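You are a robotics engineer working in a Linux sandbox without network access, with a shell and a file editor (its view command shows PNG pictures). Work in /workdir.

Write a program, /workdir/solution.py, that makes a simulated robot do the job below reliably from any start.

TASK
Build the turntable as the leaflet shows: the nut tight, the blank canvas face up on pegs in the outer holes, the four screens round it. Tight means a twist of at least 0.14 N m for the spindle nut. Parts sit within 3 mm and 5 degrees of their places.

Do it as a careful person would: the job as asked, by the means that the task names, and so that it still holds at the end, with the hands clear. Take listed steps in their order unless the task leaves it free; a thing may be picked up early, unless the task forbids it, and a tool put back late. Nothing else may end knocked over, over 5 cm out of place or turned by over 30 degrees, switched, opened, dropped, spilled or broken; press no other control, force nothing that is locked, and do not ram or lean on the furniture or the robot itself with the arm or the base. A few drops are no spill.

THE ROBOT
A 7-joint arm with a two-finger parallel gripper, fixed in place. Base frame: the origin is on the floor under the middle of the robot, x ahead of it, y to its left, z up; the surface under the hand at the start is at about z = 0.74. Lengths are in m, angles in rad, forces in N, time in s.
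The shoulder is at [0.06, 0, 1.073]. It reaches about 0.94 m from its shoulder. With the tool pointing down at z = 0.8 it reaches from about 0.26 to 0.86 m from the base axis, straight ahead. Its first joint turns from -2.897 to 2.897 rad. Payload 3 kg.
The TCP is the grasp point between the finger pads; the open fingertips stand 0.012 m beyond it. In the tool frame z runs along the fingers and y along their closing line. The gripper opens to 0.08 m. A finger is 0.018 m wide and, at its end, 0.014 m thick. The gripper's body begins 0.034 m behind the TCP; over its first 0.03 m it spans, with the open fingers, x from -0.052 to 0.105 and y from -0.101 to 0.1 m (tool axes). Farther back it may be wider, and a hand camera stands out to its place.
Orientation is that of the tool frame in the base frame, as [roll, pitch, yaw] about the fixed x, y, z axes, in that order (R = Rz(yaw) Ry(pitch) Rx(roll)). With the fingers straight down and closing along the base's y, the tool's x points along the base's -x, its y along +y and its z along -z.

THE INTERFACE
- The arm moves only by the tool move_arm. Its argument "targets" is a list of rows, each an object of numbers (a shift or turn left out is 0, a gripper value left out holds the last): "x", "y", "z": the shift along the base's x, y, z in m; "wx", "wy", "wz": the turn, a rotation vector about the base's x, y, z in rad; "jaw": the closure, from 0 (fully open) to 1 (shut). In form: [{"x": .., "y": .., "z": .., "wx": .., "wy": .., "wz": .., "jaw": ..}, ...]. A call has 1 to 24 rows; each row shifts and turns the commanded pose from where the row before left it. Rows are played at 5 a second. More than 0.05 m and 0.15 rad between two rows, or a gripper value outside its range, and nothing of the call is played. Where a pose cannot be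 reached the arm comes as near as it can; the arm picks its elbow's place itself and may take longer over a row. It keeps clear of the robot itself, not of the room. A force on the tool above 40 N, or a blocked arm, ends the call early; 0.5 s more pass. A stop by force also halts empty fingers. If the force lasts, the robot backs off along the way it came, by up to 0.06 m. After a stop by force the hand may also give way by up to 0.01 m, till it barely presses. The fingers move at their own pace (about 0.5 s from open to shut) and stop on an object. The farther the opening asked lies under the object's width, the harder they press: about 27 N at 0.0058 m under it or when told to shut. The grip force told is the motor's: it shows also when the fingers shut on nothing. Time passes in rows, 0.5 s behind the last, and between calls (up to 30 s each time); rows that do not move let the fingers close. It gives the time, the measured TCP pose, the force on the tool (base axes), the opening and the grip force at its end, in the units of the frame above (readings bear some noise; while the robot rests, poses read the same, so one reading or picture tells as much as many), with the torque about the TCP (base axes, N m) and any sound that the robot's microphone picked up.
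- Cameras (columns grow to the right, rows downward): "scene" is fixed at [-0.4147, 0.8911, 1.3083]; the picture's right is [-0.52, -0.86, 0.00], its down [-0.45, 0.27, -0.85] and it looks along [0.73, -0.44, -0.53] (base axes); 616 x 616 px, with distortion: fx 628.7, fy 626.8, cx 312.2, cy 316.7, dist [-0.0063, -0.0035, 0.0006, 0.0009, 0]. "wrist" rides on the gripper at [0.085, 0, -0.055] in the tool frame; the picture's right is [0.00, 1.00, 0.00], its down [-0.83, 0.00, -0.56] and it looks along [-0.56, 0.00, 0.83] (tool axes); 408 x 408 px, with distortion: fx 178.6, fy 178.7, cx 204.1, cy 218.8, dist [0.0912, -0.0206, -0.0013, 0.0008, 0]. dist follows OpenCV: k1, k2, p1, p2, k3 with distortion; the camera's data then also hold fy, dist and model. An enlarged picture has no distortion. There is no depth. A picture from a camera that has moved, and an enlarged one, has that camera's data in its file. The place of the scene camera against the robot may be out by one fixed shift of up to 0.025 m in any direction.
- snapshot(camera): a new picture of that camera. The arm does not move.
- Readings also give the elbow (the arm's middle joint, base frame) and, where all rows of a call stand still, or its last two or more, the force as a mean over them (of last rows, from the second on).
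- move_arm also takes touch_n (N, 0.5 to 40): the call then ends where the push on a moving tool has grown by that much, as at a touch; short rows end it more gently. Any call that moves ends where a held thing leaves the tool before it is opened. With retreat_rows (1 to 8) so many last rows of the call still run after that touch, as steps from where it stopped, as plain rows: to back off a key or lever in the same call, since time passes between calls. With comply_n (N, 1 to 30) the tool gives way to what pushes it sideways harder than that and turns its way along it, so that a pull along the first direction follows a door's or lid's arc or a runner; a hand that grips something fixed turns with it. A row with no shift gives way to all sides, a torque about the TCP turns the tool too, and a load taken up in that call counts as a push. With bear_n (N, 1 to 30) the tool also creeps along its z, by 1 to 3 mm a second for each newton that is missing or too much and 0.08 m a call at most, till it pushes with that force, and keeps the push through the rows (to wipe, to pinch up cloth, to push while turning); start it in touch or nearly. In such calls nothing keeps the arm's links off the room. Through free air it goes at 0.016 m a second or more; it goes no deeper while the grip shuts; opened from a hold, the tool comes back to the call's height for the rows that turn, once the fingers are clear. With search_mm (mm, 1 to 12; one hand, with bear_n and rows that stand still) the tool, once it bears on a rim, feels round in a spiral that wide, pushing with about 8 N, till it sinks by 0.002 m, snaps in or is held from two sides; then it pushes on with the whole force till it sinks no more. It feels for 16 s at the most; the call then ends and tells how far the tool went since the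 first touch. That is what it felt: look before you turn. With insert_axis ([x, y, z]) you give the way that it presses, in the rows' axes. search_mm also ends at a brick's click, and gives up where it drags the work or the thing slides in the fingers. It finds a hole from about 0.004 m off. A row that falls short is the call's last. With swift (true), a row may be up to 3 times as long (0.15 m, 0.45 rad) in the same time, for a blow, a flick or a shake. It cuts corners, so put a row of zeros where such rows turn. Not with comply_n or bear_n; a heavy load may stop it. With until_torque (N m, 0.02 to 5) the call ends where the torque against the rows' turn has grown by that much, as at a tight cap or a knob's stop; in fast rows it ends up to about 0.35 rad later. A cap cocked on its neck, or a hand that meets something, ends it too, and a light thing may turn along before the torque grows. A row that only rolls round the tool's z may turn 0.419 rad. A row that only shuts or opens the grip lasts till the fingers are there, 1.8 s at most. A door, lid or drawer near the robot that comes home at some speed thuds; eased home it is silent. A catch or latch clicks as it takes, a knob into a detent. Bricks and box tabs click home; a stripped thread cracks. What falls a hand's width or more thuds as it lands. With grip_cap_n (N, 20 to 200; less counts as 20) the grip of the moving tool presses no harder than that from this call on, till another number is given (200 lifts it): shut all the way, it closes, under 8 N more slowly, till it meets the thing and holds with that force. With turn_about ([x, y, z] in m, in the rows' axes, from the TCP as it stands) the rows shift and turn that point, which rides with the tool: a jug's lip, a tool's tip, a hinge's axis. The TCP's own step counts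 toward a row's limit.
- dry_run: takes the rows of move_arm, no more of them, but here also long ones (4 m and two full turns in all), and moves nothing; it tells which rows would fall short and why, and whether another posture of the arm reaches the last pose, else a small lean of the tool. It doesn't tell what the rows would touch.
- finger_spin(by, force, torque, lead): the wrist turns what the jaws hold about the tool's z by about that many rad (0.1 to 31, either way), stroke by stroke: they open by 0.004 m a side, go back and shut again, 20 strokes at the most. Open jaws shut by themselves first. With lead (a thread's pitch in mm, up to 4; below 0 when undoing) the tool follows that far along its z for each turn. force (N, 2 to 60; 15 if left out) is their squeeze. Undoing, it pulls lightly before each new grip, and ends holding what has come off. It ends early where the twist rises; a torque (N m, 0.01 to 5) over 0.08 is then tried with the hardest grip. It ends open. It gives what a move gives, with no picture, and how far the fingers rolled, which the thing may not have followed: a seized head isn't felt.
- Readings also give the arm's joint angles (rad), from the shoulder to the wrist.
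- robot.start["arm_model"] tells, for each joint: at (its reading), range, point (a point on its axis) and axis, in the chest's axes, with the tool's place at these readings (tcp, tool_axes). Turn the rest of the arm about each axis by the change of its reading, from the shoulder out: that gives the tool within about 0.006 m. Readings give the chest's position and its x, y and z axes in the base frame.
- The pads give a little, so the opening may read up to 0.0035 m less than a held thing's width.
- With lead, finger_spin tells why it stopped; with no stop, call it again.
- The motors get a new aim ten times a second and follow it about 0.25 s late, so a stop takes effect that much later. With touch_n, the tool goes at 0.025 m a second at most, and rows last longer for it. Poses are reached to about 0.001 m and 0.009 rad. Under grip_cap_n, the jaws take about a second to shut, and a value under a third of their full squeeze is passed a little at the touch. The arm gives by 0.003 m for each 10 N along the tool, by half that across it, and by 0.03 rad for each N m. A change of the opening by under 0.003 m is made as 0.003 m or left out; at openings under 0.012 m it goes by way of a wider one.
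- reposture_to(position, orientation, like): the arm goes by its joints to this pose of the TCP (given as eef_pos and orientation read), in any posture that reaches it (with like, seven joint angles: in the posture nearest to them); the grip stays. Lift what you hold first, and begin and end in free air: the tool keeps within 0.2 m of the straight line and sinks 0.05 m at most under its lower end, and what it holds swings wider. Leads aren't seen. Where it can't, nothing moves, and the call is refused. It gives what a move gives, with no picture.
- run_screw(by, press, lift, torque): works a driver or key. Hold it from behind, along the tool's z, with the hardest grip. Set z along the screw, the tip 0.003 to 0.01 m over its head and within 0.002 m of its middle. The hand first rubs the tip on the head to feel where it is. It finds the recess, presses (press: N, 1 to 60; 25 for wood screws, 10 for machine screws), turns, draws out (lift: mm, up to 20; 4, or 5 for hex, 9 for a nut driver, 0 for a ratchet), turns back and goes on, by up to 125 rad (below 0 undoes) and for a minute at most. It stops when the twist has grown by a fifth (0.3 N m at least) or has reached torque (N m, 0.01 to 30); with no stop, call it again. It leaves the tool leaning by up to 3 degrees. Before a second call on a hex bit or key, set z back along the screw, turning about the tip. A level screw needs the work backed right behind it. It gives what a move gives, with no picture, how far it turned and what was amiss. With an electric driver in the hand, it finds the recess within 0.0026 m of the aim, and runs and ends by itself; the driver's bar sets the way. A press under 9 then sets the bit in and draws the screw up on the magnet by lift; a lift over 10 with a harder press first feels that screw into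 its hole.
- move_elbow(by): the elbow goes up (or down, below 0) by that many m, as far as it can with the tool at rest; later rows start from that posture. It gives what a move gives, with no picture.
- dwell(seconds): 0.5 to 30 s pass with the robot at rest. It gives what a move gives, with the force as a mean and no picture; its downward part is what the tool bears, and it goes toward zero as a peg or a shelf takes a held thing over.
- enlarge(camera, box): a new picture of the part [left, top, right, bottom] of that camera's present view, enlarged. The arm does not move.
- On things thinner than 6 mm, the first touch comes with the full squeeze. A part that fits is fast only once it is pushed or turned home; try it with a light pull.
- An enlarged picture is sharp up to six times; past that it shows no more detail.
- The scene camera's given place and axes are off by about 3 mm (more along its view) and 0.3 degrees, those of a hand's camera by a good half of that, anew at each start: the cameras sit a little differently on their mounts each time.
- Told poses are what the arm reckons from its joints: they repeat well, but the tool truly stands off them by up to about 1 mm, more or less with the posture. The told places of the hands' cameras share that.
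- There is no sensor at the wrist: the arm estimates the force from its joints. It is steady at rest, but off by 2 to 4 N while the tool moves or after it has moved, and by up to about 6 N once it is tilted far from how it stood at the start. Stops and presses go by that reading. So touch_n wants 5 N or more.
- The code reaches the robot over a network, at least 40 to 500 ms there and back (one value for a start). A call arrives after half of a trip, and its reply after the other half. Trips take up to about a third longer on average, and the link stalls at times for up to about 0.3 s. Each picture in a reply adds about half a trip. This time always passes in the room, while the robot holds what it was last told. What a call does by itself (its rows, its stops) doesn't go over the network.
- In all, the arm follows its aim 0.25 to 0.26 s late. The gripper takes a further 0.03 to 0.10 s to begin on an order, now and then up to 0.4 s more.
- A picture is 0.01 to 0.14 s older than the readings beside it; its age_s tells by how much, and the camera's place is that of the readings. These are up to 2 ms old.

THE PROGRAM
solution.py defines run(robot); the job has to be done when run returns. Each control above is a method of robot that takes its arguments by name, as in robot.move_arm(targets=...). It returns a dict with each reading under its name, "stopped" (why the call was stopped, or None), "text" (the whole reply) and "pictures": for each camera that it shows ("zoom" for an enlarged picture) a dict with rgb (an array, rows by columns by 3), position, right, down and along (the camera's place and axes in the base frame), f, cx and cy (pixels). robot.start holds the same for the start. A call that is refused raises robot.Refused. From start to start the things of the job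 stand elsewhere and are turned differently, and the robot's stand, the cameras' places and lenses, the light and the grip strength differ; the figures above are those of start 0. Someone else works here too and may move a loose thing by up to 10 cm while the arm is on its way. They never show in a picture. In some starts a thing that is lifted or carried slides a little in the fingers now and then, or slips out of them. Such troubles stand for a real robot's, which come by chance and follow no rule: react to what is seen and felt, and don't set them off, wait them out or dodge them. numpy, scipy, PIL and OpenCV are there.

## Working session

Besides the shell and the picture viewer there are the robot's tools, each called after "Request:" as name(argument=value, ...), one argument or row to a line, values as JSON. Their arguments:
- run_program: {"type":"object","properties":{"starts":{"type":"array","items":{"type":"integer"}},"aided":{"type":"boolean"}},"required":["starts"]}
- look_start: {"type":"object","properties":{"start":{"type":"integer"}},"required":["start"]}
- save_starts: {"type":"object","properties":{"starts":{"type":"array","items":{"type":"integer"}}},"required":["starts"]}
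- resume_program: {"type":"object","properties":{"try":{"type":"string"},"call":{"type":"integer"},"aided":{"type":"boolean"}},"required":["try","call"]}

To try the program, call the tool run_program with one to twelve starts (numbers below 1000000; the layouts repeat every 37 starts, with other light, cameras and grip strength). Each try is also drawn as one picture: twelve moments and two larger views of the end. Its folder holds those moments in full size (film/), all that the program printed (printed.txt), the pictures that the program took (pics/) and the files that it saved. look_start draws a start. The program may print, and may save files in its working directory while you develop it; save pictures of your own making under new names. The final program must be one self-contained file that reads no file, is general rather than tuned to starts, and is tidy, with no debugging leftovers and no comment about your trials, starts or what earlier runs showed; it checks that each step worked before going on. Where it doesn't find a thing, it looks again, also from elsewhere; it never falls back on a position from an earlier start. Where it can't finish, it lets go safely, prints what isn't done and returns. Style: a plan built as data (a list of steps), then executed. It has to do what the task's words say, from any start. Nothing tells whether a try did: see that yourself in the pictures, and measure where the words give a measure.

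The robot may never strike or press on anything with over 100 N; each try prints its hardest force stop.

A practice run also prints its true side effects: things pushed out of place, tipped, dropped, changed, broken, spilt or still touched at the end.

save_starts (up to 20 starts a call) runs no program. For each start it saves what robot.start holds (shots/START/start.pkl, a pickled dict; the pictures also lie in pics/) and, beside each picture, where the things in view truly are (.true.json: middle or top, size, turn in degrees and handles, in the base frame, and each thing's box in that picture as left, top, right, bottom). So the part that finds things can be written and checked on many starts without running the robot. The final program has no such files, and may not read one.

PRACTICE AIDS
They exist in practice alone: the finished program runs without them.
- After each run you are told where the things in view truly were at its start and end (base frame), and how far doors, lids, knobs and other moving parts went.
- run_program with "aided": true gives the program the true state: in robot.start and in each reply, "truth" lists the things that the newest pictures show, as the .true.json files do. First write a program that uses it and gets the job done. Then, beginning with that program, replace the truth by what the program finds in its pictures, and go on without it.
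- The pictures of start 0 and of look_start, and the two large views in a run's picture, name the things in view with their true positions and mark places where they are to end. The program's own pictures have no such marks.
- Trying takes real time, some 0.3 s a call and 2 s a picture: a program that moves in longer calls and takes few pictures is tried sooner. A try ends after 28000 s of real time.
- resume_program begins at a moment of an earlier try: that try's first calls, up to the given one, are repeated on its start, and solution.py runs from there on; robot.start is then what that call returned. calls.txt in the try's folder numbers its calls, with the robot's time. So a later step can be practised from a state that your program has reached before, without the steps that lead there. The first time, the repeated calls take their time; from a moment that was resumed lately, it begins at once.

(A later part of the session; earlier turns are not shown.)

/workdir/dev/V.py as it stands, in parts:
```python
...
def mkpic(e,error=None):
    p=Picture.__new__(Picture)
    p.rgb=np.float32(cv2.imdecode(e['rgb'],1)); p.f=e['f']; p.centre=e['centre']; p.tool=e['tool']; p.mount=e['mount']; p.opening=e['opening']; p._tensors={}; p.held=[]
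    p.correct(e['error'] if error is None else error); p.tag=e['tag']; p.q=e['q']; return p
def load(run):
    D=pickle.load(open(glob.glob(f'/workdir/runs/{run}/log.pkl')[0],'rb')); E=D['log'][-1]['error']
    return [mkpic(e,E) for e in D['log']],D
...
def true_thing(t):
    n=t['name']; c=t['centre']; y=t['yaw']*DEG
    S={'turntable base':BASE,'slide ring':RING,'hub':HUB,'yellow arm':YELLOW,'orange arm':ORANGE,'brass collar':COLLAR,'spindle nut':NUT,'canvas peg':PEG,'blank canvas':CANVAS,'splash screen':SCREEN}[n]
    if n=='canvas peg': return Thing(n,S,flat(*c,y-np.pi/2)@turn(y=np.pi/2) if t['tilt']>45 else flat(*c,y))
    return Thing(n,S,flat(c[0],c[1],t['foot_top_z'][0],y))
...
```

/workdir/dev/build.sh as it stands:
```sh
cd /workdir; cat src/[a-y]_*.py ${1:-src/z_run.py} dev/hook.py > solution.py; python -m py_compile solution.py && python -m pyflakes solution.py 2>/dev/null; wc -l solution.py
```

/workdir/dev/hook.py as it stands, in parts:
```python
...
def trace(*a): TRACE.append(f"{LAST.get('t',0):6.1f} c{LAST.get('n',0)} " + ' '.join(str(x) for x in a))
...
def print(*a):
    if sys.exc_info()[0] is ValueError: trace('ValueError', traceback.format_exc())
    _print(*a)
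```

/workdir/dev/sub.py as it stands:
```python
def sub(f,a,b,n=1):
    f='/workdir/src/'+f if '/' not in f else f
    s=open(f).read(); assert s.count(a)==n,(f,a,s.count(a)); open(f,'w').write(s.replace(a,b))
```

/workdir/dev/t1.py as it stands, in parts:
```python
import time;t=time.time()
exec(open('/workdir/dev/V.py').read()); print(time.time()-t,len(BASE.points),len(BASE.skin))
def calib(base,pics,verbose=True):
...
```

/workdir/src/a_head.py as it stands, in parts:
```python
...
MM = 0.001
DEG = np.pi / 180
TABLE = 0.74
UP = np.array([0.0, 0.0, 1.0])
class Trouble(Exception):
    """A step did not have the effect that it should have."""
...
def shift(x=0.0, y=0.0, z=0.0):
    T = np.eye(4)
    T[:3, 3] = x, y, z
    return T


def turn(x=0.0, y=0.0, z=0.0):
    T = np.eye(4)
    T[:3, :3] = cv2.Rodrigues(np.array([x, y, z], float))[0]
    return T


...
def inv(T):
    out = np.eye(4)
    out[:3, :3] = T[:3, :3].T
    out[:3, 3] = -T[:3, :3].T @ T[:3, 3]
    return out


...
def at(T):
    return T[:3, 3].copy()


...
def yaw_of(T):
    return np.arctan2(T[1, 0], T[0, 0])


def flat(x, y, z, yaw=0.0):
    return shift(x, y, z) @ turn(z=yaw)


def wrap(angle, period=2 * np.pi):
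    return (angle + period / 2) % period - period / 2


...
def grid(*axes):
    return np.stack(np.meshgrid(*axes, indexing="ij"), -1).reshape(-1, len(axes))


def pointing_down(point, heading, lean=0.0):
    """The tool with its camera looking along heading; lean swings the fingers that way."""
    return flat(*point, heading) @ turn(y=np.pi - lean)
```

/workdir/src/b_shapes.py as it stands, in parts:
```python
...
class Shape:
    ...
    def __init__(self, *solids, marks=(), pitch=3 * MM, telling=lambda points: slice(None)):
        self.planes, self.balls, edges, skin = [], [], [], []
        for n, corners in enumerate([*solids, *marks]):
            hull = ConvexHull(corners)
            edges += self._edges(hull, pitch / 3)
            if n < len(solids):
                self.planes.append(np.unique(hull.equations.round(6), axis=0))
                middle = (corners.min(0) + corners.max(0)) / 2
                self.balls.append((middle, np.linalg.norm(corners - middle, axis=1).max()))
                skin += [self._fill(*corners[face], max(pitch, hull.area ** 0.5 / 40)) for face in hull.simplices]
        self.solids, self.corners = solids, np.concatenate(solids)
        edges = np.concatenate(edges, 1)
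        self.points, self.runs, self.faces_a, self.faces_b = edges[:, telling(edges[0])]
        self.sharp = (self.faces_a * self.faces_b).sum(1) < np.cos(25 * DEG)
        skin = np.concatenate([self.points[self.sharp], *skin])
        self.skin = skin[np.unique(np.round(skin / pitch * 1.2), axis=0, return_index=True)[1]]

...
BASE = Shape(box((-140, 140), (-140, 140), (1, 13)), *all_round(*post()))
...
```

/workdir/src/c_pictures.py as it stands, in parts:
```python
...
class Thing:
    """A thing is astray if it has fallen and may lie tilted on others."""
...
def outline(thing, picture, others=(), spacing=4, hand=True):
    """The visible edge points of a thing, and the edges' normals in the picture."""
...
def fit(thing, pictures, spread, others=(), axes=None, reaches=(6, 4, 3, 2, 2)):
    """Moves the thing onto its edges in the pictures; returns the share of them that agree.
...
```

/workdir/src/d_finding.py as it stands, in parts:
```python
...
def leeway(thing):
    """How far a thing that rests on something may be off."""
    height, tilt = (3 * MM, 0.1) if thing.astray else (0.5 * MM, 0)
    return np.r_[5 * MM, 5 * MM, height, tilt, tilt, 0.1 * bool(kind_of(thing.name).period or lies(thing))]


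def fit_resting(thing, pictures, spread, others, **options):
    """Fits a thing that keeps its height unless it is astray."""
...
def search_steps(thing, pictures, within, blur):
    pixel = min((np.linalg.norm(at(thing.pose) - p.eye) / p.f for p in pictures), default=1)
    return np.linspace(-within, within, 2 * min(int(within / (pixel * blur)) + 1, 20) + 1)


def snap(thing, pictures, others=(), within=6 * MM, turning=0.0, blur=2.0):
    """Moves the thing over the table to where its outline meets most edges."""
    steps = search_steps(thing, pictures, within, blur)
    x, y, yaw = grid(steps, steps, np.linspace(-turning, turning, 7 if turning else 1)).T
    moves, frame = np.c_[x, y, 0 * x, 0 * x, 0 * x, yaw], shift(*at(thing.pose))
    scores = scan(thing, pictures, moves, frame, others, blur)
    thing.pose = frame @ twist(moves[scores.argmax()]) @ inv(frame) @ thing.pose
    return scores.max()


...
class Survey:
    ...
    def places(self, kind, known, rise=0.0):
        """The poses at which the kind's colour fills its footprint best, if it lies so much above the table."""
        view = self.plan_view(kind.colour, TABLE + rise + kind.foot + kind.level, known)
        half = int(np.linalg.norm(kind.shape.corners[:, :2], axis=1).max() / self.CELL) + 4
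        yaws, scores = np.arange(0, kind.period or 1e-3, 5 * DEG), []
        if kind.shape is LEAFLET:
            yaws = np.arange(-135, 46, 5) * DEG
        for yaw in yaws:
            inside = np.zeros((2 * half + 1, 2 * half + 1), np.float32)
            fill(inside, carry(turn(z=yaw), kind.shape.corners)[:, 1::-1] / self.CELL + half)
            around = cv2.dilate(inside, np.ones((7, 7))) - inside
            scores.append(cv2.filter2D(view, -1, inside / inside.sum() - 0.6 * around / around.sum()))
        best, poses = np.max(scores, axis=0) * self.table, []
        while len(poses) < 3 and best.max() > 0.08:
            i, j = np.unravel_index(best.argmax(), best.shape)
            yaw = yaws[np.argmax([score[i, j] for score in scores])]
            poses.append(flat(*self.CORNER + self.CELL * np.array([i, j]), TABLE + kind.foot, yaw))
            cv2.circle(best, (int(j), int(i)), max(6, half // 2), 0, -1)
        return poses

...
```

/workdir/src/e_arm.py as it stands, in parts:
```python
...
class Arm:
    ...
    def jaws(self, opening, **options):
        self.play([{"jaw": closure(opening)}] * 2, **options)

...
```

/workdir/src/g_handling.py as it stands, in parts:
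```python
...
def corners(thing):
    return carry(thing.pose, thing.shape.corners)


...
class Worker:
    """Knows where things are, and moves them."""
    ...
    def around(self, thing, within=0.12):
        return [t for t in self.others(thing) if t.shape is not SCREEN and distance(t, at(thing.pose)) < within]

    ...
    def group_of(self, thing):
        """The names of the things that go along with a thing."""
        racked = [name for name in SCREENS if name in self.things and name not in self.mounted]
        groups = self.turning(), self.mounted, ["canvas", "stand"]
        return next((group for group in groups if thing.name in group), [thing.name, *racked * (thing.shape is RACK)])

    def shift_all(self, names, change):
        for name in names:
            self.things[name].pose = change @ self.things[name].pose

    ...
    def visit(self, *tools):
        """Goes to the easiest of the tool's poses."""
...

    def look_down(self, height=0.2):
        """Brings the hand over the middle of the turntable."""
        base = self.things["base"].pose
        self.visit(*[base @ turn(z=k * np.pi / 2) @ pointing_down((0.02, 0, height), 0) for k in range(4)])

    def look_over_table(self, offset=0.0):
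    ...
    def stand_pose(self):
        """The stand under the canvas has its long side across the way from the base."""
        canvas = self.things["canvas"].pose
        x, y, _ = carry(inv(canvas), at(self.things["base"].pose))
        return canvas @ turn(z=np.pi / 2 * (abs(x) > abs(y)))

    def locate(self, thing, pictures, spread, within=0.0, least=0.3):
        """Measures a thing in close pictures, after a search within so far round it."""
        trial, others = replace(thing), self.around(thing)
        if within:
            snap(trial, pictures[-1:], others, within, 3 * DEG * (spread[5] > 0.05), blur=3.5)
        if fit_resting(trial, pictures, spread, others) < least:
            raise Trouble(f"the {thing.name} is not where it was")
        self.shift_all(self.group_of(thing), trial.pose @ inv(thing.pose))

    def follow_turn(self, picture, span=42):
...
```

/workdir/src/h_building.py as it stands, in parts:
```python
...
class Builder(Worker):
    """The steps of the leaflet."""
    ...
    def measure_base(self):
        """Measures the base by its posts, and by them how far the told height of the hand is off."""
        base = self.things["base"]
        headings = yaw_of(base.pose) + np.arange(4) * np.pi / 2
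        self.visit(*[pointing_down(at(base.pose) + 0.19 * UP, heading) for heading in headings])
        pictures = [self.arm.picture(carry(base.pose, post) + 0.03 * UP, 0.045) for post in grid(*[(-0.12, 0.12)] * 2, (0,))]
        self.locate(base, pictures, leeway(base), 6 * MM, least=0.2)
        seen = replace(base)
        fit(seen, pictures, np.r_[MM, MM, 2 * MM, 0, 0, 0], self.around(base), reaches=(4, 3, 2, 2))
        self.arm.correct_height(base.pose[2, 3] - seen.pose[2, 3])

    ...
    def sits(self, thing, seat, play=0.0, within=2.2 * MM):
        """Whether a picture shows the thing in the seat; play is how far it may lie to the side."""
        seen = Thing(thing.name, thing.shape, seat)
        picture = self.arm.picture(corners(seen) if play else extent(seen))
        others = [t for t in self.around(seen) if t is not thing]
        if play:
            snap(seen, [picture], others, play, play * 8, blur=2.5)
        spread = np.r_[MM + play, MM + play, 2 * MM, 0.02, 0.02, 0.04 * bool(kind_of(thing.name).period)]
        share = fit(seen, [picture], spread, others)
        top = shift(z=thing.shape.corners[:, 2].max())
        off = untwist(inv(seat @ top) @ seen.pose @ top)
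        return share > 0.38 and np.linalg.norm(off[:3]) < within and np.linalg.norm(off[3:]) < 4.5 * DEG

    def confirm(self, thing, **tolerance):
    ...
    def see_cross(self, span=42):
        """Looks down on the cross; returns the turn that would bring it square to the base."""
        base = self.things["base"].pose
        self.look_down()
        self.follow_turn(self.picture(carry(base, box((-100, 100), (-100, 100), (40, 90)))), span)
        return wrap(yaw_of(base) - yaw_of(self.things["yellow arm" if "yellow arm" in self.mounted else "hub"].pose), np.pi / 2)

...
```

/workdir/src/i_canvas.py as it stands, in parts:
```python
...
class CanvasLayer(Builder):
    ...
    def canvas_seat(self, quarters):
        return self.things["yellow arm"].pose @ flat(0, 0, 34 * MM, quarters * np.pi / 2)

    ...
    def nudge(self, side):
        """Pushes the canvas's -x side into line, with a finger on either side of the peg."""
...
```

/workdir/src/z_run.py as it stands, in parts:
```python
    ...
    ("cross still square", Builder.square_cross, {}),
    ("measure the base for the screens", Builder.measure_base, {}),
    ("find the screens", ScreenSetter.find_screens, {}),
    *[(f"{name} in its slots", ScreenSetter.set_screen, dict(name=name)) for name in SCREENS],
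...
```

```bash
cd /workdir && for s in 71 65 70 63 64; do echo == $s; grep -E "measure_base|aim spindle" runs/032_start$s/trace.txt | cut -c1-170; done; grep -h "aim base" runs/032_start71/trace.txt | cut -c1-170
```

```text
== 71
  47.5 c47 measure_base base p31 sh 0.42 d [ 1.3 -1.3 -0.5] [-0.   0.   0.8] at [0.3236 0.4782 0.7395] | true-est [-2.6  0.8  4. ] tilt 0
  47.5 c47 measure_base base p31 sh 0.42 d [ 0.   0.  -0.5] [-0. -0.  0.] at [0.3236 0.4782 0.7395] | true-est [-2.6  0.8  4. ] tilt 0
 105.0 c94 measure_base base p62 sh 0.60 d [-0.9  0.7 -0.2] [ 0.  -0.  -0.5] at [0.3225 0.4781 0.7398] | true-est [-1.5  0.9  3.7] tilt 0
 105.0 c94 measure_base base p62 sh 0.60 d [-0.1  0.1 -0.2] [-0.  0. -0.] at [0.3224 0.4782 0.7398] | true-est [-1.4  0.8  3.7] tilt 0
 133.4 c113 aim spindle p68 sh 0.64 d [-0.1  0.6  0.2] [-0.  0.  0.] at [0.322  0.4785 0.7402] 
 138.3 c117 aim spindle p70 sh 0.65 d [-0.1  0.1  0.4] [-0.  0.  0.] at [0.3219 0.4784 0.7404] 
 184.3 c147 aim spindle p77 sh 0.83 d [0.3 0.1 0.2] [-0. -0. -0.] at [0.322  0.4787 0.7402] 
 189.9 c151 aim spindle p79 sh 0.84 d [-0.  -0.3  0.5] [-0. -0. -0.] at [0.3222 0.4785 0.7405] 
 349.3 c254 aim spindle p104 sh 0.61 d [-0.3  0.6  0.1] [-0.  0.  0.] at [0.3216 0.4787 0.7401] 
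 353.1 c257 aim spindle p106 sh 0.59 d [ 0.2 -0.1  0.3] [-0.  0.  0.] at [0.3218 0.4787 0.7403] 
 399.9 c289 aim spindle p112 sh 0.73 d [0.1 0.2 0.1] [ 0. -0. -0.] at [0.3218 0.4789 0.7401] 
 403.1 c292 aim spindle p114 sh 0.63 d [-0.3 -0.7  0.9] [-0.  0. -0.] at [0.3221 0.4782 0.7409] 
 419.7 c301 aim spindle p116 sh 0.77 d [0.5 0.7 0.1] [ 0. -0. -0.] at [0.3219 0.479  0.7401] 
 422.9 c304 aim spindle p118 sh 0.71 d [-0.4 -0.8  1. ] [ 0. -0. -0.] at [0.3223 0.4782 0.741 ] 
 582.4 c317 measure_base base p123 sh 0.39 d [ 2.1 -2.1  0.3] [ 0.  -0.   0.9] at [0.3252 0.4781 0.7403] | true-est [-4.2  0.9  3.2] tilt 0
 582.4 c317 measure_base base p123 sh 0.39 d [0.  0.  0.3] [ 0. -0. -0.] at [0.3252 0.4781 0.7403] | true-est [-4.2  0.9  3.2] tilt 0
 871.7 c488 measure_base base p171 sh 0.83 d [-2.4  2.3 -0.3] [-0.  -0.  -1.1] at [0.322  0.4781 0.7397] | true-est [-1.   0.9  3.8] tilt 0
 871.7 c488 measure_base base p171 sh 0.83 d [ 0.  -0.  -0.3] [-0. -0. -0.] at [0.322  0.4781 0.7397] | true-est [-1.   0.9  3.8] tilt 0
== 65
  49.0 c49 measure_base base p31 sh 0.80 d [ 0.1  0.9 -0.2] [-0.  0. -0.] at [0.3223 0.4736 0.7398] | true-est [0.7 0.4 3.7] tilt 0
  49.0 c49 measure_base base p31 sh 0.80 d [-0.  -0.  -0.2] [-0.  0. -0.] at [0.3223 0.4736 0.7398] | true-est [0.7 0.4 3.7] tilt 0
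  79.0 c72 aim spindle p37 sh 0.56 d [ 0.  -0.1  0.3] [ 0.  0. -0.] at [0.3223 0.4736 0.7403] 
  82.3 c75 aim spindle p39 sh 0.61 d [-0.3  0.2  0.6] [-0.  0.  0.] at [0.322  0.4735 0.7406] 
 132.2 c110 aim spindle p46 sh 0.57 d [ 0.6 -0.2  0.1] [-0.  0. -0.] at [0.3225 0.4738 0.7401] 
 135.9 c113 aim spindle p48 sh 0.61 d [-0.2 -0.   0.3] [-0.  0. -0.] at [0.3224 0.4737 0.7403] 
 273.1 c212 aim spindle p73 sh 0.61 d [0.1 0.1 0.2] [ 0. -0. -0.] at [0.3224 0.4738 0.7402] 
 276.4 c215 aim spindle p75 sh 0.57 d [ 0.2 -0.2 -0.1] [-0. -0. -0.] at [0.3227 0.4738 0.7399] 
 308.6 c239 aim spindle p81 sh 0.57 d [ 0.  -0.3  0.1] [-0. -0. -0.] at [0.3229 0.4737 0.7401] 
 312.7 c243 aim spindle p83 sh 0.54 d [-0.6  0.3  0.7] [-0. -0. -0.] at [0.3223 0.4735 0.7407] 
 476.0 c256 measure_base base p88 sh 0.39 d [-2.   1.9  0. ] [-0.  -0.  -0.9] at [0.3195 0.4733 0.74  ] | true-est [ 3.5 -0.3  3.5] tilt 0
 476.0 c256 measure_base base p88 sh 0.39 d [ 0.  -0.   0.1] [ 0. -0.  0.] at [0.3195 0.4733 0.7401] | true-est [ 3.5 -0.3  3.4] tilt 0
 805.0 c464 measure_base base p138 sh 0.45 d [1.  0.1 0. ] [-0.   0.   0.3] at [0.3202 0.4741 0.74  ] | true-est [ 2.8 -1.1  3.5] tilt 0
 805.0 c464 measure_base base p138 sh 0.45 d [-0. -0.  0.] [-0. -0. -0.] at [0.3202 0.4741 0.74  ] | true-est [ 2.8 -1.1  3.5] tilt 0
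== 70
  37.8 c48 measure_base base p31 sh 0.81 d [-0.4 -0.   0.2] [-0. -0. -0.] at [0.3088 0.4627 0.7402] | true-est [0.2 0.3 3.3] tilt 0
  37.8 c48 measure_base base p31 sh 0.81 d [ 0.  -0.   0.2] [ 0. -0.  0.] at [0.3088 0.4627 0.7402] | true-est [0.2 0.3 3.3] tilt 0
  61.7 c69 aim spindle p37 sh 0.59 d [-0.5  0.1  0.1] [ 0. -0.  0.] at [0.3084 0.4625 0.7401] 
  64.5 c72 aim spindle p39 sh 0.61 d [ 0. -0.  0.] [ 0. -0.  0.] at [0.3084 0.4625 0.74  ] 
 101.1 c102 aim spindle p46 sh 0.61 d [-0.2 -0.2  0.1] [0. 0. 0.] at [0.3085 0.4622 0.7401] 
 104.2 c105 aim spindle p48 sh 0.66 d [-0.1 -0.   0.2] [0. 0. 0.] at [0.3084 0.4621 0.7402] 
 220.7 c206 aim spindle p73 sh 0.62 d [0.5 0.2 0.1] [ 0. -0.  0.] at [0.3086 0.4626 0.7401] 
 223.3 c209 aim spindle p75 sh 0.62 d [-0.1  0.1  0.2] [ 0. -0. -0.] at [0.3085 0.4626 0.7402] 
 259.6 c240 aim spindle p82 sh 0.68 d [-0.2 -0.3  0.1] [ 0.  0. -0.] at [0.3085 0.4622 0.7401] 
 261.8 c243 aim spindle p84 sh 0.66 d [-0.1 -0.   0.3] [ 0. -0.  0.] at [0.3085 0.4621 0.7403] 
 421.9 c257 measure_base base p89 sh 0.43 d [ 2.1 -1.3  0.1] [-0.   0.   0.8] at [0.3108 0.4626 0.7401] | true-est [-2.8  0.4  3.4] tilt 0
 421.9 c257 measure_base base p89 sh 0.44 d [-0.  -0.   0.1] [-0. -0. -0.] at [0.3108 0.4626 0.7401] | true-est [-2.8  0.4  3.4] tilt 0
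 711.3 c478 measure_base base p140 sh 0.39 d [-4.6  3.7 -0.3] [ 0.  -0.  -1.9] at [0.3049 0.4623 0.7397] | true-est [3.1 0.7 3.8] tilt 0
 711.3 c478 measure_base base p140 sh 0.38 d [ 0.   0.  -0.3] [ 0. -0.  0.] at [0.3049 0.4623 0.7397] | true-est [3.1 0.7 3.8] tilt 0
== 63
  40.9 c47 measure_base base p31 sh 0.41 d [ 0.4 -1.   0.2] [ 0.  -0.   0.7] at [0.3936 0.4625 0.7402] | true-est [-2.6 -0.5  3.3] tilt 0
  40.9 c47 measure_base base p31 sh 0.41 d [-0.  -0.   0.2] [ 0. -0. -0.] at [0.3936 0.4625 0.7402] | true-est [-2.6 -0.5  3.3] tilt 0
  67.6 c68 aim spindle p37 sh 0.54 d [-2.2  1.5  0.1] [ 0. -0. -0.] at [0.391  0.462  0.7401] 
  70.8 c71 aim spindle p39 sh 0.54 d [-0.   0.   0.2] [ 0. -0.  0.] at [0.3909 0.462  0.7402] 
 111.7 c100 aim spindle p46 sh 0.57 d [0.5 0.1 0.1] [0. 0. 0.] at [0.3912 0.4624 0.7401] 
 115.2 c103 aim spindle p48 sh 0.62 d [-0.2 -0.   0.3] [0. 0. 0.] at [0.3911 0.4622 0.7403] 
 268.1 c206 aim spindle p73 sh 0.54 d [-0.3  0.1  0.1] [ 0. -0. -0.] at [0.3907 0.4621 0.7401] 
 271.4 c209 aim spindle p75 sh 0.51 d [ 0.1 -0.1 -0. ] [ 0. -0.  0.] at [0.3908 0.4621 0.74  ] 
 307.5 c237 aim spindle p82 sh 0.53 d [ 0.2 -0.2  0.1] [ 0. -0. -0.] at [0.3911 0.4621 0.7401] 
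 310.2 c240 aim spindle p84 sh 0.53 d [-0.1  0.   0.1] [ 0. -0.  0.] at [0.3911 0.4621 0.7401] 
 478.0 c254 measure_base base p89 sh 0.42 d [ 2.  -0.4  0.3] [ 0. -0. -0.] at [0.3927 0.4633 0.7403] | true-est [-1.7 -1.3  3.2] tilt 0
 478.0 c254 measure_base base p89 sh 0.42 d [-0.  -0.   0.3] [ 0. -0. -0.] at [0.3927 0.4633 0.7403] | true-est [-1.7 -1.3  3.2] tilt 0
 805.1 c470 measure_base base p141 sh 0.67 d [-1.8  1.3 -0.6] [ 0.  -0.  -0.7] at [0.3906 0.4629 0.7394] | true-est [ 0.4 -0.9  4.1] tilt 0
 805.1 c470 measure_base base p141 sh 0.67 d [ 0.   0.  -0.6] [0. 0. 0.] at [0.3906 0.4629 0.7394] | true-est [ 0.4 -0.9  4.1] tilt 0
== 64
  37.7 c47 measure_base base p31 sh 0.81 d [ 0.2 -0.6 -0.3] [ 0.  0. -0.] at [0.3732 0.3885 0.7397] | true-est [0.8 0.5 3.8] tilt 0
  37.7 c47 measure_base base p31 sh 0.81 d [-0.   0.  -0.4] [-0.  0. -0.] at [0.3732 0.3885 0.7396] | true-est [0.8 0.5 3.9] tilt 0
  65.9 c71 aim spindle p37 sh 0.62 d [ 0.2 -0.2  0.3] [ 0.  0. -0.] at [0.3735 0.3885 0.7403] 
  68.9 c74 aim spindle p39 sh 0.61 d [ 0.1 -0.1  0.2] [0. 0. 0.] at [0.3736 0.3885 0.7402] 
 108.7 c103 aim spindle p46 sh 0.58 d [-0.   0.   0.1] [0. 0. 0.] at [0.3735 0.3885 0.7401] 
 112.1 c106 aim spindle p48 sh 0.65 d [-0.5 -0.1  0.6] [ 0.  0. -0.] at [0.3732 0.3882 0.7406] 
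 263.9 c232 measure_base base p98 sh 0.80 d [ 0.4  0.3 -0.1] [ 0.  0. -0.] at [0.3733 0.3886 0.7399] | true-est [0.7 0.4 3.6] tilt 0
 263.9 c232 measure_base base p98 sh 0.80 d [-0.  -0.  -0.1] [-0.  0. -0.] at [0.3733 0.3886 0.7399] | true-est [0.7 0.4 3.6] tilt 0
 298.0 c256 aim spindle p104 sh 0.66 d [-0.1 -0.3  0.1] [0. 0. 0.] at [0.3734 0.3884 0.7401] 
 300.9 c259 aim spindle p106 sh 0.62 d [-0.  -0.1  0.1] [0. 0. 0.] at [0.3734 0.3883 0.7401] 
 337.3 c289 aim spindle p113 sh 0.78 d [ 0.1 -0.   0.1] [ 0.  0. -0.] at [0.3735 0.3883 0.7401] 
 339.8 c292 aim spindle p115 sh 0.73 d [ 0.1 -0.3  0.5] [-0. -0.  0.] at [0.3738 0.3882 0.7405] 
 495.0 c305 measure_base base p120 sh 0.81 d [-0.6  0.7 -0.2] [0. 0. 0.] at [0.3729 0.3883 0.7398] | true-est [1.1 0.7 3.7] tilt 0
 495.0 c305 measure_base base p120 sh 0.81 d [-0.   0.  -0.2] [-0.  0. -0.] at [0.3729 0.3883 0.7398] | true-est [1.1 0.7 3.7] tilt 0
 798.8 c513 measure_base base p171 sh 0.79 d [0.1 0.1 0.2] [ 0.  0. -0.] at [0.3729 0.3885 0.7402] | true-est [1.1 0.5 3.3] tilt 0
 798.8 c513 measure_base base p171 sh 0.79 d [0.  0.  0.2] [-0.  0. -0.] at [0.3729 0.3885 0.7402] | true-est [1.1 0.5 3.3] tilt 0
 910.5 c514 aim base p178 sh 0.76 d [ 0.4 -0.   0.6] [-0.  -0.  -0.1] at [0.3222 0.4783 0.7406] | true-est [-1.2  0.7  2.9] tilt 0
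 914.1 c518 aim base p181 sh 0.76 d [-0.1 -0.1  0.9] [-0. -0.  0.] at [0.3222 0.4782 0.7409] | true-est [-1.2  0.8  2.6] tilt 0
 961.1 c548 aim base p188 sh 0.80 d [-0.3  0.8  0.6] [-0.  0.  0.] at [0.3215 0.4785 0.7406] | true-est [-0.5  0.5  2.9] tilt 0
 964.8 c552 aim base p191 sh 0.76 d [-0.  -0.   0.9] [-0.  0.  0.] at [0.3215 0.4785 0.7409] | true-est [-0.5  0.5  2.6] tilt 0
1011.6 c582 aim base p198 sh 0.83 d [ 0.4 -0.4  0.6] [0.  0.  0.1] at [0.322  0.4785 0.7406] | true-est [-1.   0.5  2.9] tilt 0
1016.5 c587 aim base p201 sh 0.81 d [ 0.  -0.1  0.8] [0. 0. 0.] at [0.3221 0.4784 0.7408] | true-est [-1.1  0.6  2.7] tilt 0
1066.9 c619 aim base p208 sh 0.70 d [0.1 0.3 0.4] [-0.  0.  0.] at [0.322  0.4787 0.7404] | true-est [-1.   0.3  3.1] tilt 0
1070.5 c623 aim base p211 sh 0.69 d [0.1 0.1 0.5] [-0.  0. -0.] at [0.322  0.4788 0.7405] | true-est [-1.   0.2  3. ] tilt 0
```

```bash
cd /workdir && PYTHONPATH=dev python - <<'E'
from sub import sub
sub('g_handling.py','''        trial, others = replace(thing), self.around(thing)
        if within:
            snap(trial, pictures[-1:], others, within, 3 * DEG * (spread[5] > 0.05), blur=3.5)
        if fit_resting(trial, pictures, spread, others) < least:
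            raise Trouble(f"the {thing.name} is not where it was")
        self.shift_all(self.group_of(thing), trial.pose @ inv(thing.pose))
''','''        trials, others = [replace(thing)], self.around(thing)
        if within:
            trials.append(replace(thing))
            snap(trials[1], pictures, others, within, 3 * DEG * (spread[5] > 0.05), blur=3.5)
        shares = [fit_resting(trial, pictures, spread, others) for trial in trials]
        if max(shares) < least:
            raise Trouble(f"the {thing.name} is not where it was")
        self.shift_all(self.group_of(thing), trials[np.argmax(shares)].pose @ inv(thing.pose))
''')
E
cat > /tmp/t_base.py <<'E'
exec(open('dev/V.py').read())
rng=np.random.default_rng(0)
for f in sorted(glob.glob('runs/032_*/log.pkl')):
    D=pickle.load(open(f,'rb')); F=[x for x in D['fits'] if x['who']=='measure_base'][::2]
    out=[]
    for x in F:
        P=[mkpic(D['log'][n]) for n in x['pics']]; t=[t for t in D['log'][x['pics'][-1]]['truth'] if t['name']=='turntable base'][0]; T=true_thing(t).pose
        T=flat(*at(T)[:2],TABLE,yaw_of(x['pose'])+wrap(yaw_of(T)-yaw_of(x['pose']),np.pi/2))
        r=[]
        for k in range(3):
            w=Worker.__new__(Worker); w.load=None; b=Thing('base',BASE,shift(*rng.uniform(-3,3,2)*MM)@T@turn(z=rng.uniform(-1.2,1.2)*DEG)); w.things={'base':b}; w.mounted=['base']
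            t0=time.time(); w.locate(b,P,leeway(b),6*MM,least=0.1); s=fit(replace(b),P,np.zeros(6),reaches=(2,))
            r.append(f"{s:.2f}/{np.linalg.norm(at(b.pose)-at(T))*1e3:.1f}")
        out.append(' '.join(r))
    print(f.split('/')[1],' | '.join(out),f'{time.time()-t0:.1f}s',[len(outline(b,p)[0]) for p in P])
E
OMP_NUM_THREADS=1 python /tmp/t_base.py
```

```text
032_start43 0.68/0.5 0.50/1.2 0.71/0.6 | 0.68/0.8 0.68/0.8 0.68/0.8 | 0.66/0.7 0.66/0.7 0.66/0.7 0.4s [685, 618, 667, 613]
032_start51 0.54/1.1 0.56/1.0 0.56/1.0 | 0.61/1.0 0.60/1.0 0.60/1.0 | 0.63/1.1 0.63/1.1 0.63/1.1 | 0.66/1.0 0.66/1.0 0.66/1.0 0.4s [699, 617, 701, 615]
032_start63 0.74/0.7 0.74/0.7 0.74/0.7 | 0.70/1.2 0.70/1.2 0.70/1.2 | 0.60/1.0 0.60/1.0 0.60/1.0 0.4s [696, 561, 669, 550]
032_start64 0.75/0.9 0.75/0.9 0.75/0.9 | 0.78/0.8 0.78/0.8 0.78/0.8 | 0.77/1.3 0.77/1.3 0.77/1.3 | 0.76/1.2 0.76/1.2 0.76/1.2 0.4s [682, 709, 606, 603]
032_start65 0.80/0.8 0.80/0.8 0.80/0.8 | 0.79/0.9 0.79/0.9 0.79/0.9 | 0.39/1.8 0.73/1.0 0.73/1.0 0.4s [601, 608, 684, 618]
032_start66 0.72/0.8 0.72/0.8 0.72/0.8 | 0.72/0.5 0.72/0.5 0.72/0.5 | 0.67/0.5 0.65/0.6 0.67/0.5 0.4s [645, 600, 696, 566]
032_start70 0.79/0.3 0.79/0.3 0.79/0.3 | 0.82/0.7 0.82/0.7 0.82/0.7 | 0.75/0.7 0.75/0.7 0.75/0.7 0.4s [667, 573, 655, 590]
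032_start71 0.63/1.3 0.76/1.0 0.77/1.0 | 0.85/1.2 0.85/1.2 0.85/1.2 | 0.77/1.3 0.77/1.3 0.43/2.2 | 0.80/1.3 0.80/1.3 0.80/1.3 0.4s [630, 706, 594, 554]
032_start72 0.73/0.7 0.73/0.7 0.44/0.7 | 0.65/0.9 0.65/0.9 0.65/0.9 | 0.70/0.7 0.70/0.7 0.70/0.7 | 0.72/0.8 0.72/0.8 0.72/0.8 0.4s [692, 587, 682, 576]
032_start73 0.73/0.5 0.73/0.5 0.73/0.5 | 0.68/1.3 0.68/1.3 0.68/1.3 | 0.66/0.2 0.66/0.2 0.66/0.2 0.4s [702, 622, 710, 621]
032_start74 0.78/0.7 0.46/1.9 0.78/0.7 | 0.80/0.9 0.80/0.9 0.80/0.9 | 0.75/0.7 0.75/0.7 0.75/0.7 0.4s [685, 595, 679, 612]
032_start75 0.80/0.5 0.80/0.5 0.80/0.5 | 0.47/1.6 0.81/0.4 0.81/0.4 | 0.77/0.6 0.77/0.6 0.77/0.6 0.4s [681, 628, 689, 609]
```

```bash
cd /workdir && PYTHONPATH=dev python - <<'E'
from sub import sub
sub('d_finding.py','''    return np.linspace(-within, within, 2 * min(int(within / (pixel * blur)) + 1, 20) + 1)
''','''    return np.linspace(-within, within, 2 * min(int(np.ceil(within / (pixel * blur))), 20) + 1)
''')
sub('d_finding.py','''    steps = search_steps(thing, pictures, within, blur)
    x, y, yaw = grid(steps, steps, np.linspace(-turning, turning, 7 if turning else 1)).T
''','''    steps, radius = search_steps(thing, pictures, within, blur), thing.shape.radius
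    x, y, yaw = grid(steps, steps, search_steps(thing, pictures, turning * radius, blur) / radius).T
''')
sub('d_finding.py','''int(np.linalg.norm(kind.shape.corners[:, :2], axis=1).max() / self.CELL)''','''int(kind.shape.radius / self.CELL)''')
sub('b_shapes.py','''        self.solids, self.corners = solids, np.concatenate(solids)
''','''        self.solids, self.corners = solids, np.concatenate(solids)
        self.radius = np.linalg.norm(self.corners[:, :2], axis=1).max()
''')
E
OMP_NUM_THREADS=1 python /tmp/t_base.py
```

```text
032_start43 0.71/0.6 0.71/0.6 0.71/0.6 | 0.68/0.8 0.68/0.8 0.68/0.8 | 0.67/0.7 0.67/0.7 0.66/0.7 0.6s [685, 618, 667, 613]
032_start51 0.56/1.0 0.56/1.0 0.56/1.0 | 0.61/1.0 0.60/1.0 0.60/1.0 | 0.63/1.1 0.63/1.1 0.63/1.1 | 0.66/1.0 0.66/1.0 0.66/1.0 0.6s [699, 617, 701, 615]
032_start63 0.74/0.7 0.74/0.7 0.74/0.7 | 0.70/1.2 0.70/1.2 0.70/1.2 | 0.60/1.0 0.60/1.0 0.60/1.0 0.6s [696, 561, 669, 550]
032_start64 0.75/0.9 0.75/0.9 0.75/0.9 | 0.78/0.8 0.78/0.8 0.78/0.8 | 0.77/1.3 0.77/1.3 0.77/1.3 | 0.76/1.2 0.76/1.2 0.76/1.2 0.7s [682, 709, 606, 603]
032_start65 0.80/0.8 0.80/0.8 0.80/0.8 | 0.79/0.9 0.79/0.9 0.79/0.9 | 0.73/1.0 0.73/1.0 0.73/1.0 0.6s [600, 608, 684, 618]
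032_start66 0.72/0.8 0.72/0.8 0.72/0.8 | 0.72/0.5 0.72/0.5 0.72/0.5 | 0.67/0.5 0.67/0.5 0.67/0.5 0.7s [645, 601, 696, 566]
032_start70 0.79/0.3 0.79/0.3 0.79/0.3 | 0.82/0.7 0.82/0.7 0.82/0.7 | 0.75/0.7 0.75/0.7 0.75/0.7 0.6s [667, 573, 655, 590]
032_start71 0.76/1.0 0.76/1.0 0.76/1.0 | 0.85/1.2 0.85/1.2 0.85/1.2 | 0.77/1.3 0.77/1.3 0.77/1.3 | 0.80/1.3 0.80/1.3 0.80/1.3 0.7s [630, 706, 594, 554]
032_start72 0.73/0.7 0.73/0.7 0.73/0.7 | 0.65/0.9 0.65/0.9 0.65/0.9 | 0.70/0.7 0.70/0.7 0.70/0.7 | 0.72/0.8 0.72/0.8 0.72/0.8 0.6s [692, 587, 682, 577]
032_start73 0.73/0.5 0.73/0.5 0.73/0.5 | 0.68/1.3 0.68/1.3 0.68/1.3 | 0.66/0.2 0.66/0.2 0.66/0.2 0.6s [702, 622, 710, 621]
032_start74 0.78/0.7 0.78/0.7 0.78/0.7 | 0.80/0.9 0.80/0.9 0.80/0.9 | 0.75/0.7 0.75/0.7 0.75/0.7 0.6s [684, 595, 679, 612]
032_start75 0.80/0.5 0.80/0.5 0.80/0.5 | 0.81/0.4 0.81/0.4 0.81/0.4 | 0.77/0.6 0.77/0.6 0.77/0.6 0.6s [681, 628, 689, 609]
```

```bash
cd /workdir && PYTHONPATH=dev python - <<'E'
from sub import sub
sub('g_handling.py','''        self.visit(*[base @ turn(z=k * np.pi / 2) @ pointing_down((0.02, 0, height), 0) for k in range(4)])
''','''        self.visit(*[base @ pointing_down((0, 0, height), k * np.pi / 2) for k in range(4)])
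''')
sub('g_handling.py','def look_down(self, height=0.2):','def look_down(self, height=0.19):')
sub('h_building.py','''        headings = yaw_of(base.pose) + np.arange(4) * np.pi / 2
        self.visit(*[pointing_down(at(base.pose) + 0.19 * UP, heading) for heading in headings])
''','''        self.look_down()
''')
sub('h_building.py','''        return share > 0.38 and np.linalg.norm(off[:3]) < within and np.linalg.norm(off[3:]) < 4.5 * DEG
''','''        return share > 0.38 and np.hypot(*off[:2]) < within and abs(off[2]) < 2.4 * MM and np.linalg.norm(off[3:]) < 4.5 * DEG
''')
sub('i_canvas.py','''        canvas = self.things["canvas"]
        self.arm.jaws(0.07)
        self.see_cross()
        if not self.sits(canvas, canvas.pose, play=7 * MM, within=1.7 * MM):
            for k in range(4):
                self.nudge(self.canvas_seat(k))
            self.see_cross()
            if not self.sits(canvas, canvas.pose, play=7 * MM, within=2.5 * MM):
                raise Trouble("the canvas does not sit right")
''','''        """The cones leave the canvas some play: pushes it to the middle unless it is there already."""
        def centred(within):
            self.measure_base()
            self.see_cross()
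            return self.sits(self.things["canvas"], self.canvas_seat(0), play=7 * MM, within=within)

        self.arm.jaws(0.07)
        if not centred(1.4 * MM):
            for k in range(4):
                self.nudge(self.canvas_seat(k))
            if not centred(2.2 * MM):
                raise Trouble("the canvas does not sit right")
''')
sub('z_run.py','''    ("measure the base for the screens", Builder.measure_base, {}),
''','')
E
grep -h -B1 -A0 "left the tool" runs/*/trace.txt | grep -v '^--' | grep -v '!!' | cut -c1-220; grep -c "left the tool" runs/*/trace.txt | grep -v ':0'; echo; python - <<'E'
import re,glob,numpy as np
for f in sorted(glob.glob('/workdir/runs/0[23]*/trace.txt')):
    out=[]
    for l in open(f):
        m=re.search(r'^ *(\S+) c\d+ see_load (.+?) p(\d+) sh (\S+) d \[(.*?)\] \[(.*?)\]',l)
        if m:
            d=np.array(m[5].split(),float); a=np.array(m[6].split(),float)
            if m[2]!='canvas' and (np.abs(d).max()>2.5 or np.abs(a).max()>3): out.append(f"{m[1]} {m[2]} {d} {a}")
    if out: print(f.split('/')[3],*out,sep='\n    ')
E
```

```text
 185.0 c153 take orange arm lean 0 cost 0.2 w 0.0235
 186.8 c154     reposture_to {'stopped': 'the held thing left the tool; the commanded pose is now the '} tcp [0.5243 0.2336 0.8381] F [-3.3, 7.7, 4.0] w 0.0
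 267.9 c230 lower left 18.7
 274.4 c234     move_arm {'stopped': 'stopped in row 3: the held thing left the tool; the commande'} tcp [0.2177 0.2848 0.951 ] F [0.0, -0.3, 2.5] w 0.0
 232.8 c240 take yellow arm p112 sh 0.65 d [ 1.2 -0.  -1.4] [0. 0. 0.] at [0.5951 0.1521 0.7403] | true-est [ 1.9 -0.1 -0.3] tilt 0
 242.6 c248     move_arm {'stopped': 'stopped in row 5: the held thing left the tool; the commande'} tcp [0.5718 0.1172 0.7838] F [-0.6, 0.5, -1.2] w 0.0017
 288.8 c299 take yellow arm lean 0 cost 0.5 w 0.0236 F 41.3
 292.7 c301     reposture_to {'stopped': 'the held thing left the tool; the commanded pose is now the '} tcp [0.4474 0.2978 0.8599] F [-0.5, 1.9, -1.7] w 0.0
 306.8 c257 take collar lean 0 cost 0.3 w 0.0271 F 24.6
 311.4 c259     reposture_to {'stopped': 'the held thing left the tool; the commanded pose is now the ', 'heard': 'thud'} tcp [0.4775 0.277  0.8489] F [-0.7, 2.2, 0.7] w 0.0
  39.4 c53 take slide ring p34 sh 0.68 d [ 0.4 -0.1 -0.5] [0. 0. 0.] at [0.5166 0.2446 0.7405] | true-est [-0.6  0.4 -0.5] tilt 0
  47.2 c59     move_arm {'stopped': 'stopped in row 5: the held thing left the tool; the commande'} tcp [0.517  0.2448 0.7846] F [-0.8, 0.0, -1.3] w 0.0
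  87.0 c104 take slide ring lean 0 cost 0.3 w 0.04 F 26.2
  91.3 c106     reposture_to {'stopped': 'the held thing left the tool; the commanded pose is now the '} tcp [0.4587 0.465  0.8884] F [0.0, 0.1, -0.3] w 0.0
 158.6 c134 approach hub p70 sh 0.65 d [-0.   0.1  0. ] [ 0.  0. -0.] at [0.521  0.2154 0.74  ] | true-est [ 0.  -0.4 -0. ] tilt 0
 169.5 c141     move_arm {'stopped': 'stopped in row 5: the held thing left the tool; the commande'} tcp [0.5207 0.215  0.7884] F [2.2, -0.2, 0.3] w 0.011
  64.9 c71 aim spindle p39 sh 0.57 d [-0.3  0.3  0.5] [ 0. -0.  0.] at [0.4589 0.4614 0.7405] 
  71.0 c73     move_arm {'stopped': 'stopped in row 12: the held thing left the tool; the command'} tcp [0.4579 0.4609 0.7866] F [0.5, -0.7, 2.2] w 0.012
 112.2 c88 approach hub p43 sh 0.57 d [ 0.  -0.   0.7] [-0.  0. -0.] at [0.4819 0.2536 0.7407] | true-est [ 0.1  0.4 -0.7] tilt 0
 121.2 c93     move_arm {'stopped': 'stopped in row 5: the held thing left the tool; the commande'} tcp [0.4817 0.253  0.7888] F [2.2, -0.2, -1.3] w 0.0062
 179.9 c133 approach hub p70 sh 0.57 d [-0.   0.   0.7] [-0.  0.  0.] at [0.4805 0.2562 0.7407] | true-est [ 0.5 -0.2 -0.7] tilt 0
 192.7 c141     move_arm {'stopped': 'stopped in row 4: the held thing left the tool; the commande'} tcp [0.4812 0.2558 0.7874] F [1.2, 0.5, -1.7] w 0.0
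 266.1 c192 take hub lean 0 cost 0.4 w 0.0572 F 27.9
 270.7 c193     move_arm {'stopped': 'stopped in row 3: the held thing left the tool; the commande'} tcp [0.4795 0.2573 0.8182] F [0.9, 0.1, -0.8] w 0.0176
 342.9 c239 take hub lean 0 cost 0.3 w 0.0572 F 28.1
 348.9 c241     reposture_to {'stopped': 'the held thing left the tool; the commanded pose is now the '} tcp [0.3723 0.4108 0.8775] F [0.4, -0.8, -1.3] w 0.0
  91.9 c97 take hub lean 0 cost 0.9 w 0.0571 F 40.4
  96.7 c99     reposture_to {'stopped': 'the held thing left the tool; the commanded pose is now the '} tcp [0.4077 0.2181 0.8562] F [-0.2, 0.3, -0.5] w 0.0218
 146.2 c145 take hub lean -12 cost 0.4 w 0.0562 F 40.1
 151.0 c147     reposture_to {'stopped': 'the held thing left the tool; the commanded pose is now the '} tcp [0.3489 0.398  0.8826] F [0.1, -1.7, -0.3] w 0.0293
 221.3 c191 sight orange arm p71 sh 0.68 d [-0.  -0.1  1.4] [ 0. -0. -0.] at [0.5569 0.2091 0.7414] | true-est [-0.9 -0.1 -1.4] tilt 0
 227.2 c195     move_arm {'stopped': 'stopped in row 5: the held thing left the tool; the commande'} tcp [0.544  0.1696 0.7837] F [1.1, 0.7, -3.0] w 0.0
 507.5 c461     move_arm {'stopped': 'stopped in row 2: the force on the tool passed its limit at '} tcp [0.2926 0.5185 0.8312] F [-1.6, -0.4, -1.1] w 0.0285
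 509.0 c462     move_arm {'stopped': 'stopped in row 5: the held thing left the tool; the commande'} tcp [0.2934 0.5187 0.872 ] F [1.5, -0.1, -1.8] w 0.0
1127.1 c849 aim orange arm p327 sh 0.10 d [-0.1 -4.2 -0. ] [ 0.  -0.   0.5] at [0.2906 0.5132 0.78  ] | true-est [0.4 1.8 0. ] tilt 0
1132.6 c851     reposture_to {'stopped': 'the held thing left the tool; the commanded pose is now the ', 'heard': 'thud'} tcp [0.4574 0.34   0.895 ] F [2.4, 0.3, -1.0] w 0.0
  54.8 c61 take slide ring lean 0 cost 0.2 w 0.0399 F 38.3
  57.7 c62     move_arm {'stopped': 'stopped in row 3: the held thing left the tool; the commande'} tcp [0.621  0.049  0.8143] F [0.4, -1.3, -1.4] w 0.0
 836.2 c526 sight rack p157 sh 0.66 d [ 0.1 -0.1 -0.4] [ 0.  0. -0.] at [0.0625 0.7121 0.7456] | true-est [-12.5  12.9  41.4] tilt 1
 847.9 c535     move_arm {'stopped': 'stopped in row 5: the held thing left the tool; the commande'} tcp [0.019  0.6906 0.8709] F [1.0, -0.9, -1.5] w 0.0
 515.5 c291 take peg 1 lean 0 cost 0.3 w 0.0235 F 33.5
 518.3 c292     move_arm {'stopped': 'stopped in row 3: the held thing left the tool; the commande'} tcp [0.5925 0.4582 0.829 ] F [1.2, 1.5, -3.7] w 0.0
 225.2 c190 take collar lean 12 cost 0.9 w 0.0269 F 24.3
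 227.5 c191     move_arm {'stopped': 'stopped in row 3: the held thing left the tool; the commande'} tcp [0.8678 0.1874 0.8149] F [-0.9, -0.9, -1.6] w 0.0
runs/018_start20/trace.txt:2
runs/024_start20/trace.txt:2
runs/026_start8/trace.txt:3
runs/027_start12/trace.txt:2
runs/027_start2/trace.txt:3
runs/028_start15/trace.txt:1
runs/028_start2/trace.txt:2
runs/028_start5/trace.txt:6
runs/028_start8/trace.txt:4
runs/029_start51/trace.txt:4
runs/029_start58/trace.txt:2
runs/029_start59/trace.txt:1
runs/032_start51/trace.txt:2
runs/032_start64/trace.txt:2

025_start20
    979.3 screen 2 [-29.    0.1  73.5] [-0.3  1.1  0.1]
    983.7 screen 2 [-6.3 -0.4 13.7] [-0.3  4.9  0.1]
026_start16
    788.7 screen 4 [5.8 0.1 1.3] [-0.1 -0.2 -0.2]
026_start8
    102.2 hub [0.1 0.1 0. ] [ 0.2 -0.2 -5.7]
027_start0
    817.5 screen 2 [ 2.2 -0.1 -4.6] [-0.1 -6.7 -0. ]
027_start1
    819.1 screen 1 [-0.4 -0.  -1. ] [-0.3 -3.3  0. ]
    964.0 screen 4 [2.6 0.  0.5] [-0.1 -0.6  0.1]
027_start10
    932.1 screen 2 [4.4 0.  0.2] [-0.4 -0.  -0. ]
    991.3 screen 3 [ 5.1 -0.  -0.2] [-0.1 -0.3 -0. ]
027_start12
    922.0 screen 1 [ 0.9  0.1 -3.2] [ 0.2 -0.8  0.1]
    984.4 screen 2 [ 0.5  0.1 -3.6] [ 0.3 -0.9  0. ]
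    993.8 screen 2 [-0.9 -0.2  2.9] [-0.1  0.5  0.1]
    1032.2 screen 3 [ 1.2  0.1 -4.7] [ 0.3 -0.8  0.1]
    1080.4 screen 4 [ 0.9  0.1 -2.9] [ 0.2 -0.6  0. ]
027_start9
    850.1 screen 2 [ 8.1  0.  -1.4] [-0.1 -0.1  0.1]
    903.0 screen 2 [ 6.5  0.  -8.7] [-0.1  0.2  0.1]
    1008.7 screen 3 [ 4.1  0.  -1.2] [-0.  -0.7  0.1]
    1050.6 screen 4 [ 4.4  0.  -1.1] [-0.2 -0.8  0.1]
028_start2
    177.4 yellow arm [-0.1 -0.1 -0.4] [-0.   4.6  0.1]
    234.7 orange arm [ 0.8  0.  -0.6] [-0.2 -9.  -0.2]
028_start8
    728.2 peg 4 [ 0.  -0.   4.7] [ 0.4 -0.2 -0. ]
029_start41
    986.0 screen 4 [-1.6 -0.2  2.7] [-0.1  0.3  0.1]
029_start45
    267.9 yellow arm [0.1 0.1 0.7] [-0.2  4.8 -0.1]
029_start59
    888.8 screen 3 [ 6.7  0.  18.3] [-0.1 -0.  -0. ]
029_start60
    748.9 screen 1 [-0.8  0.1  4.2] [ 0.4 -0.   0.1]
032_start51
    746.9 peg 3 [-0.   0.  -0.2] [-0.2 -3.5  0.2]
032_start65
    79.0 slide ring [0.2 0.1 5.4] [-0.   0.2 -0. ]
032_start74
    914.8 screen 1 [-0.7  0.1 -3. ] [ 0.6 -3.2 -0.2]
    939.9 screen 1 [ 0.4 -0.1  1.4] [-0.2  6.7  0.2]
032_start75
    221.2 orange arm [ 0.2 -0.1  0.9] [-0.1  4.4 -0.1]
```

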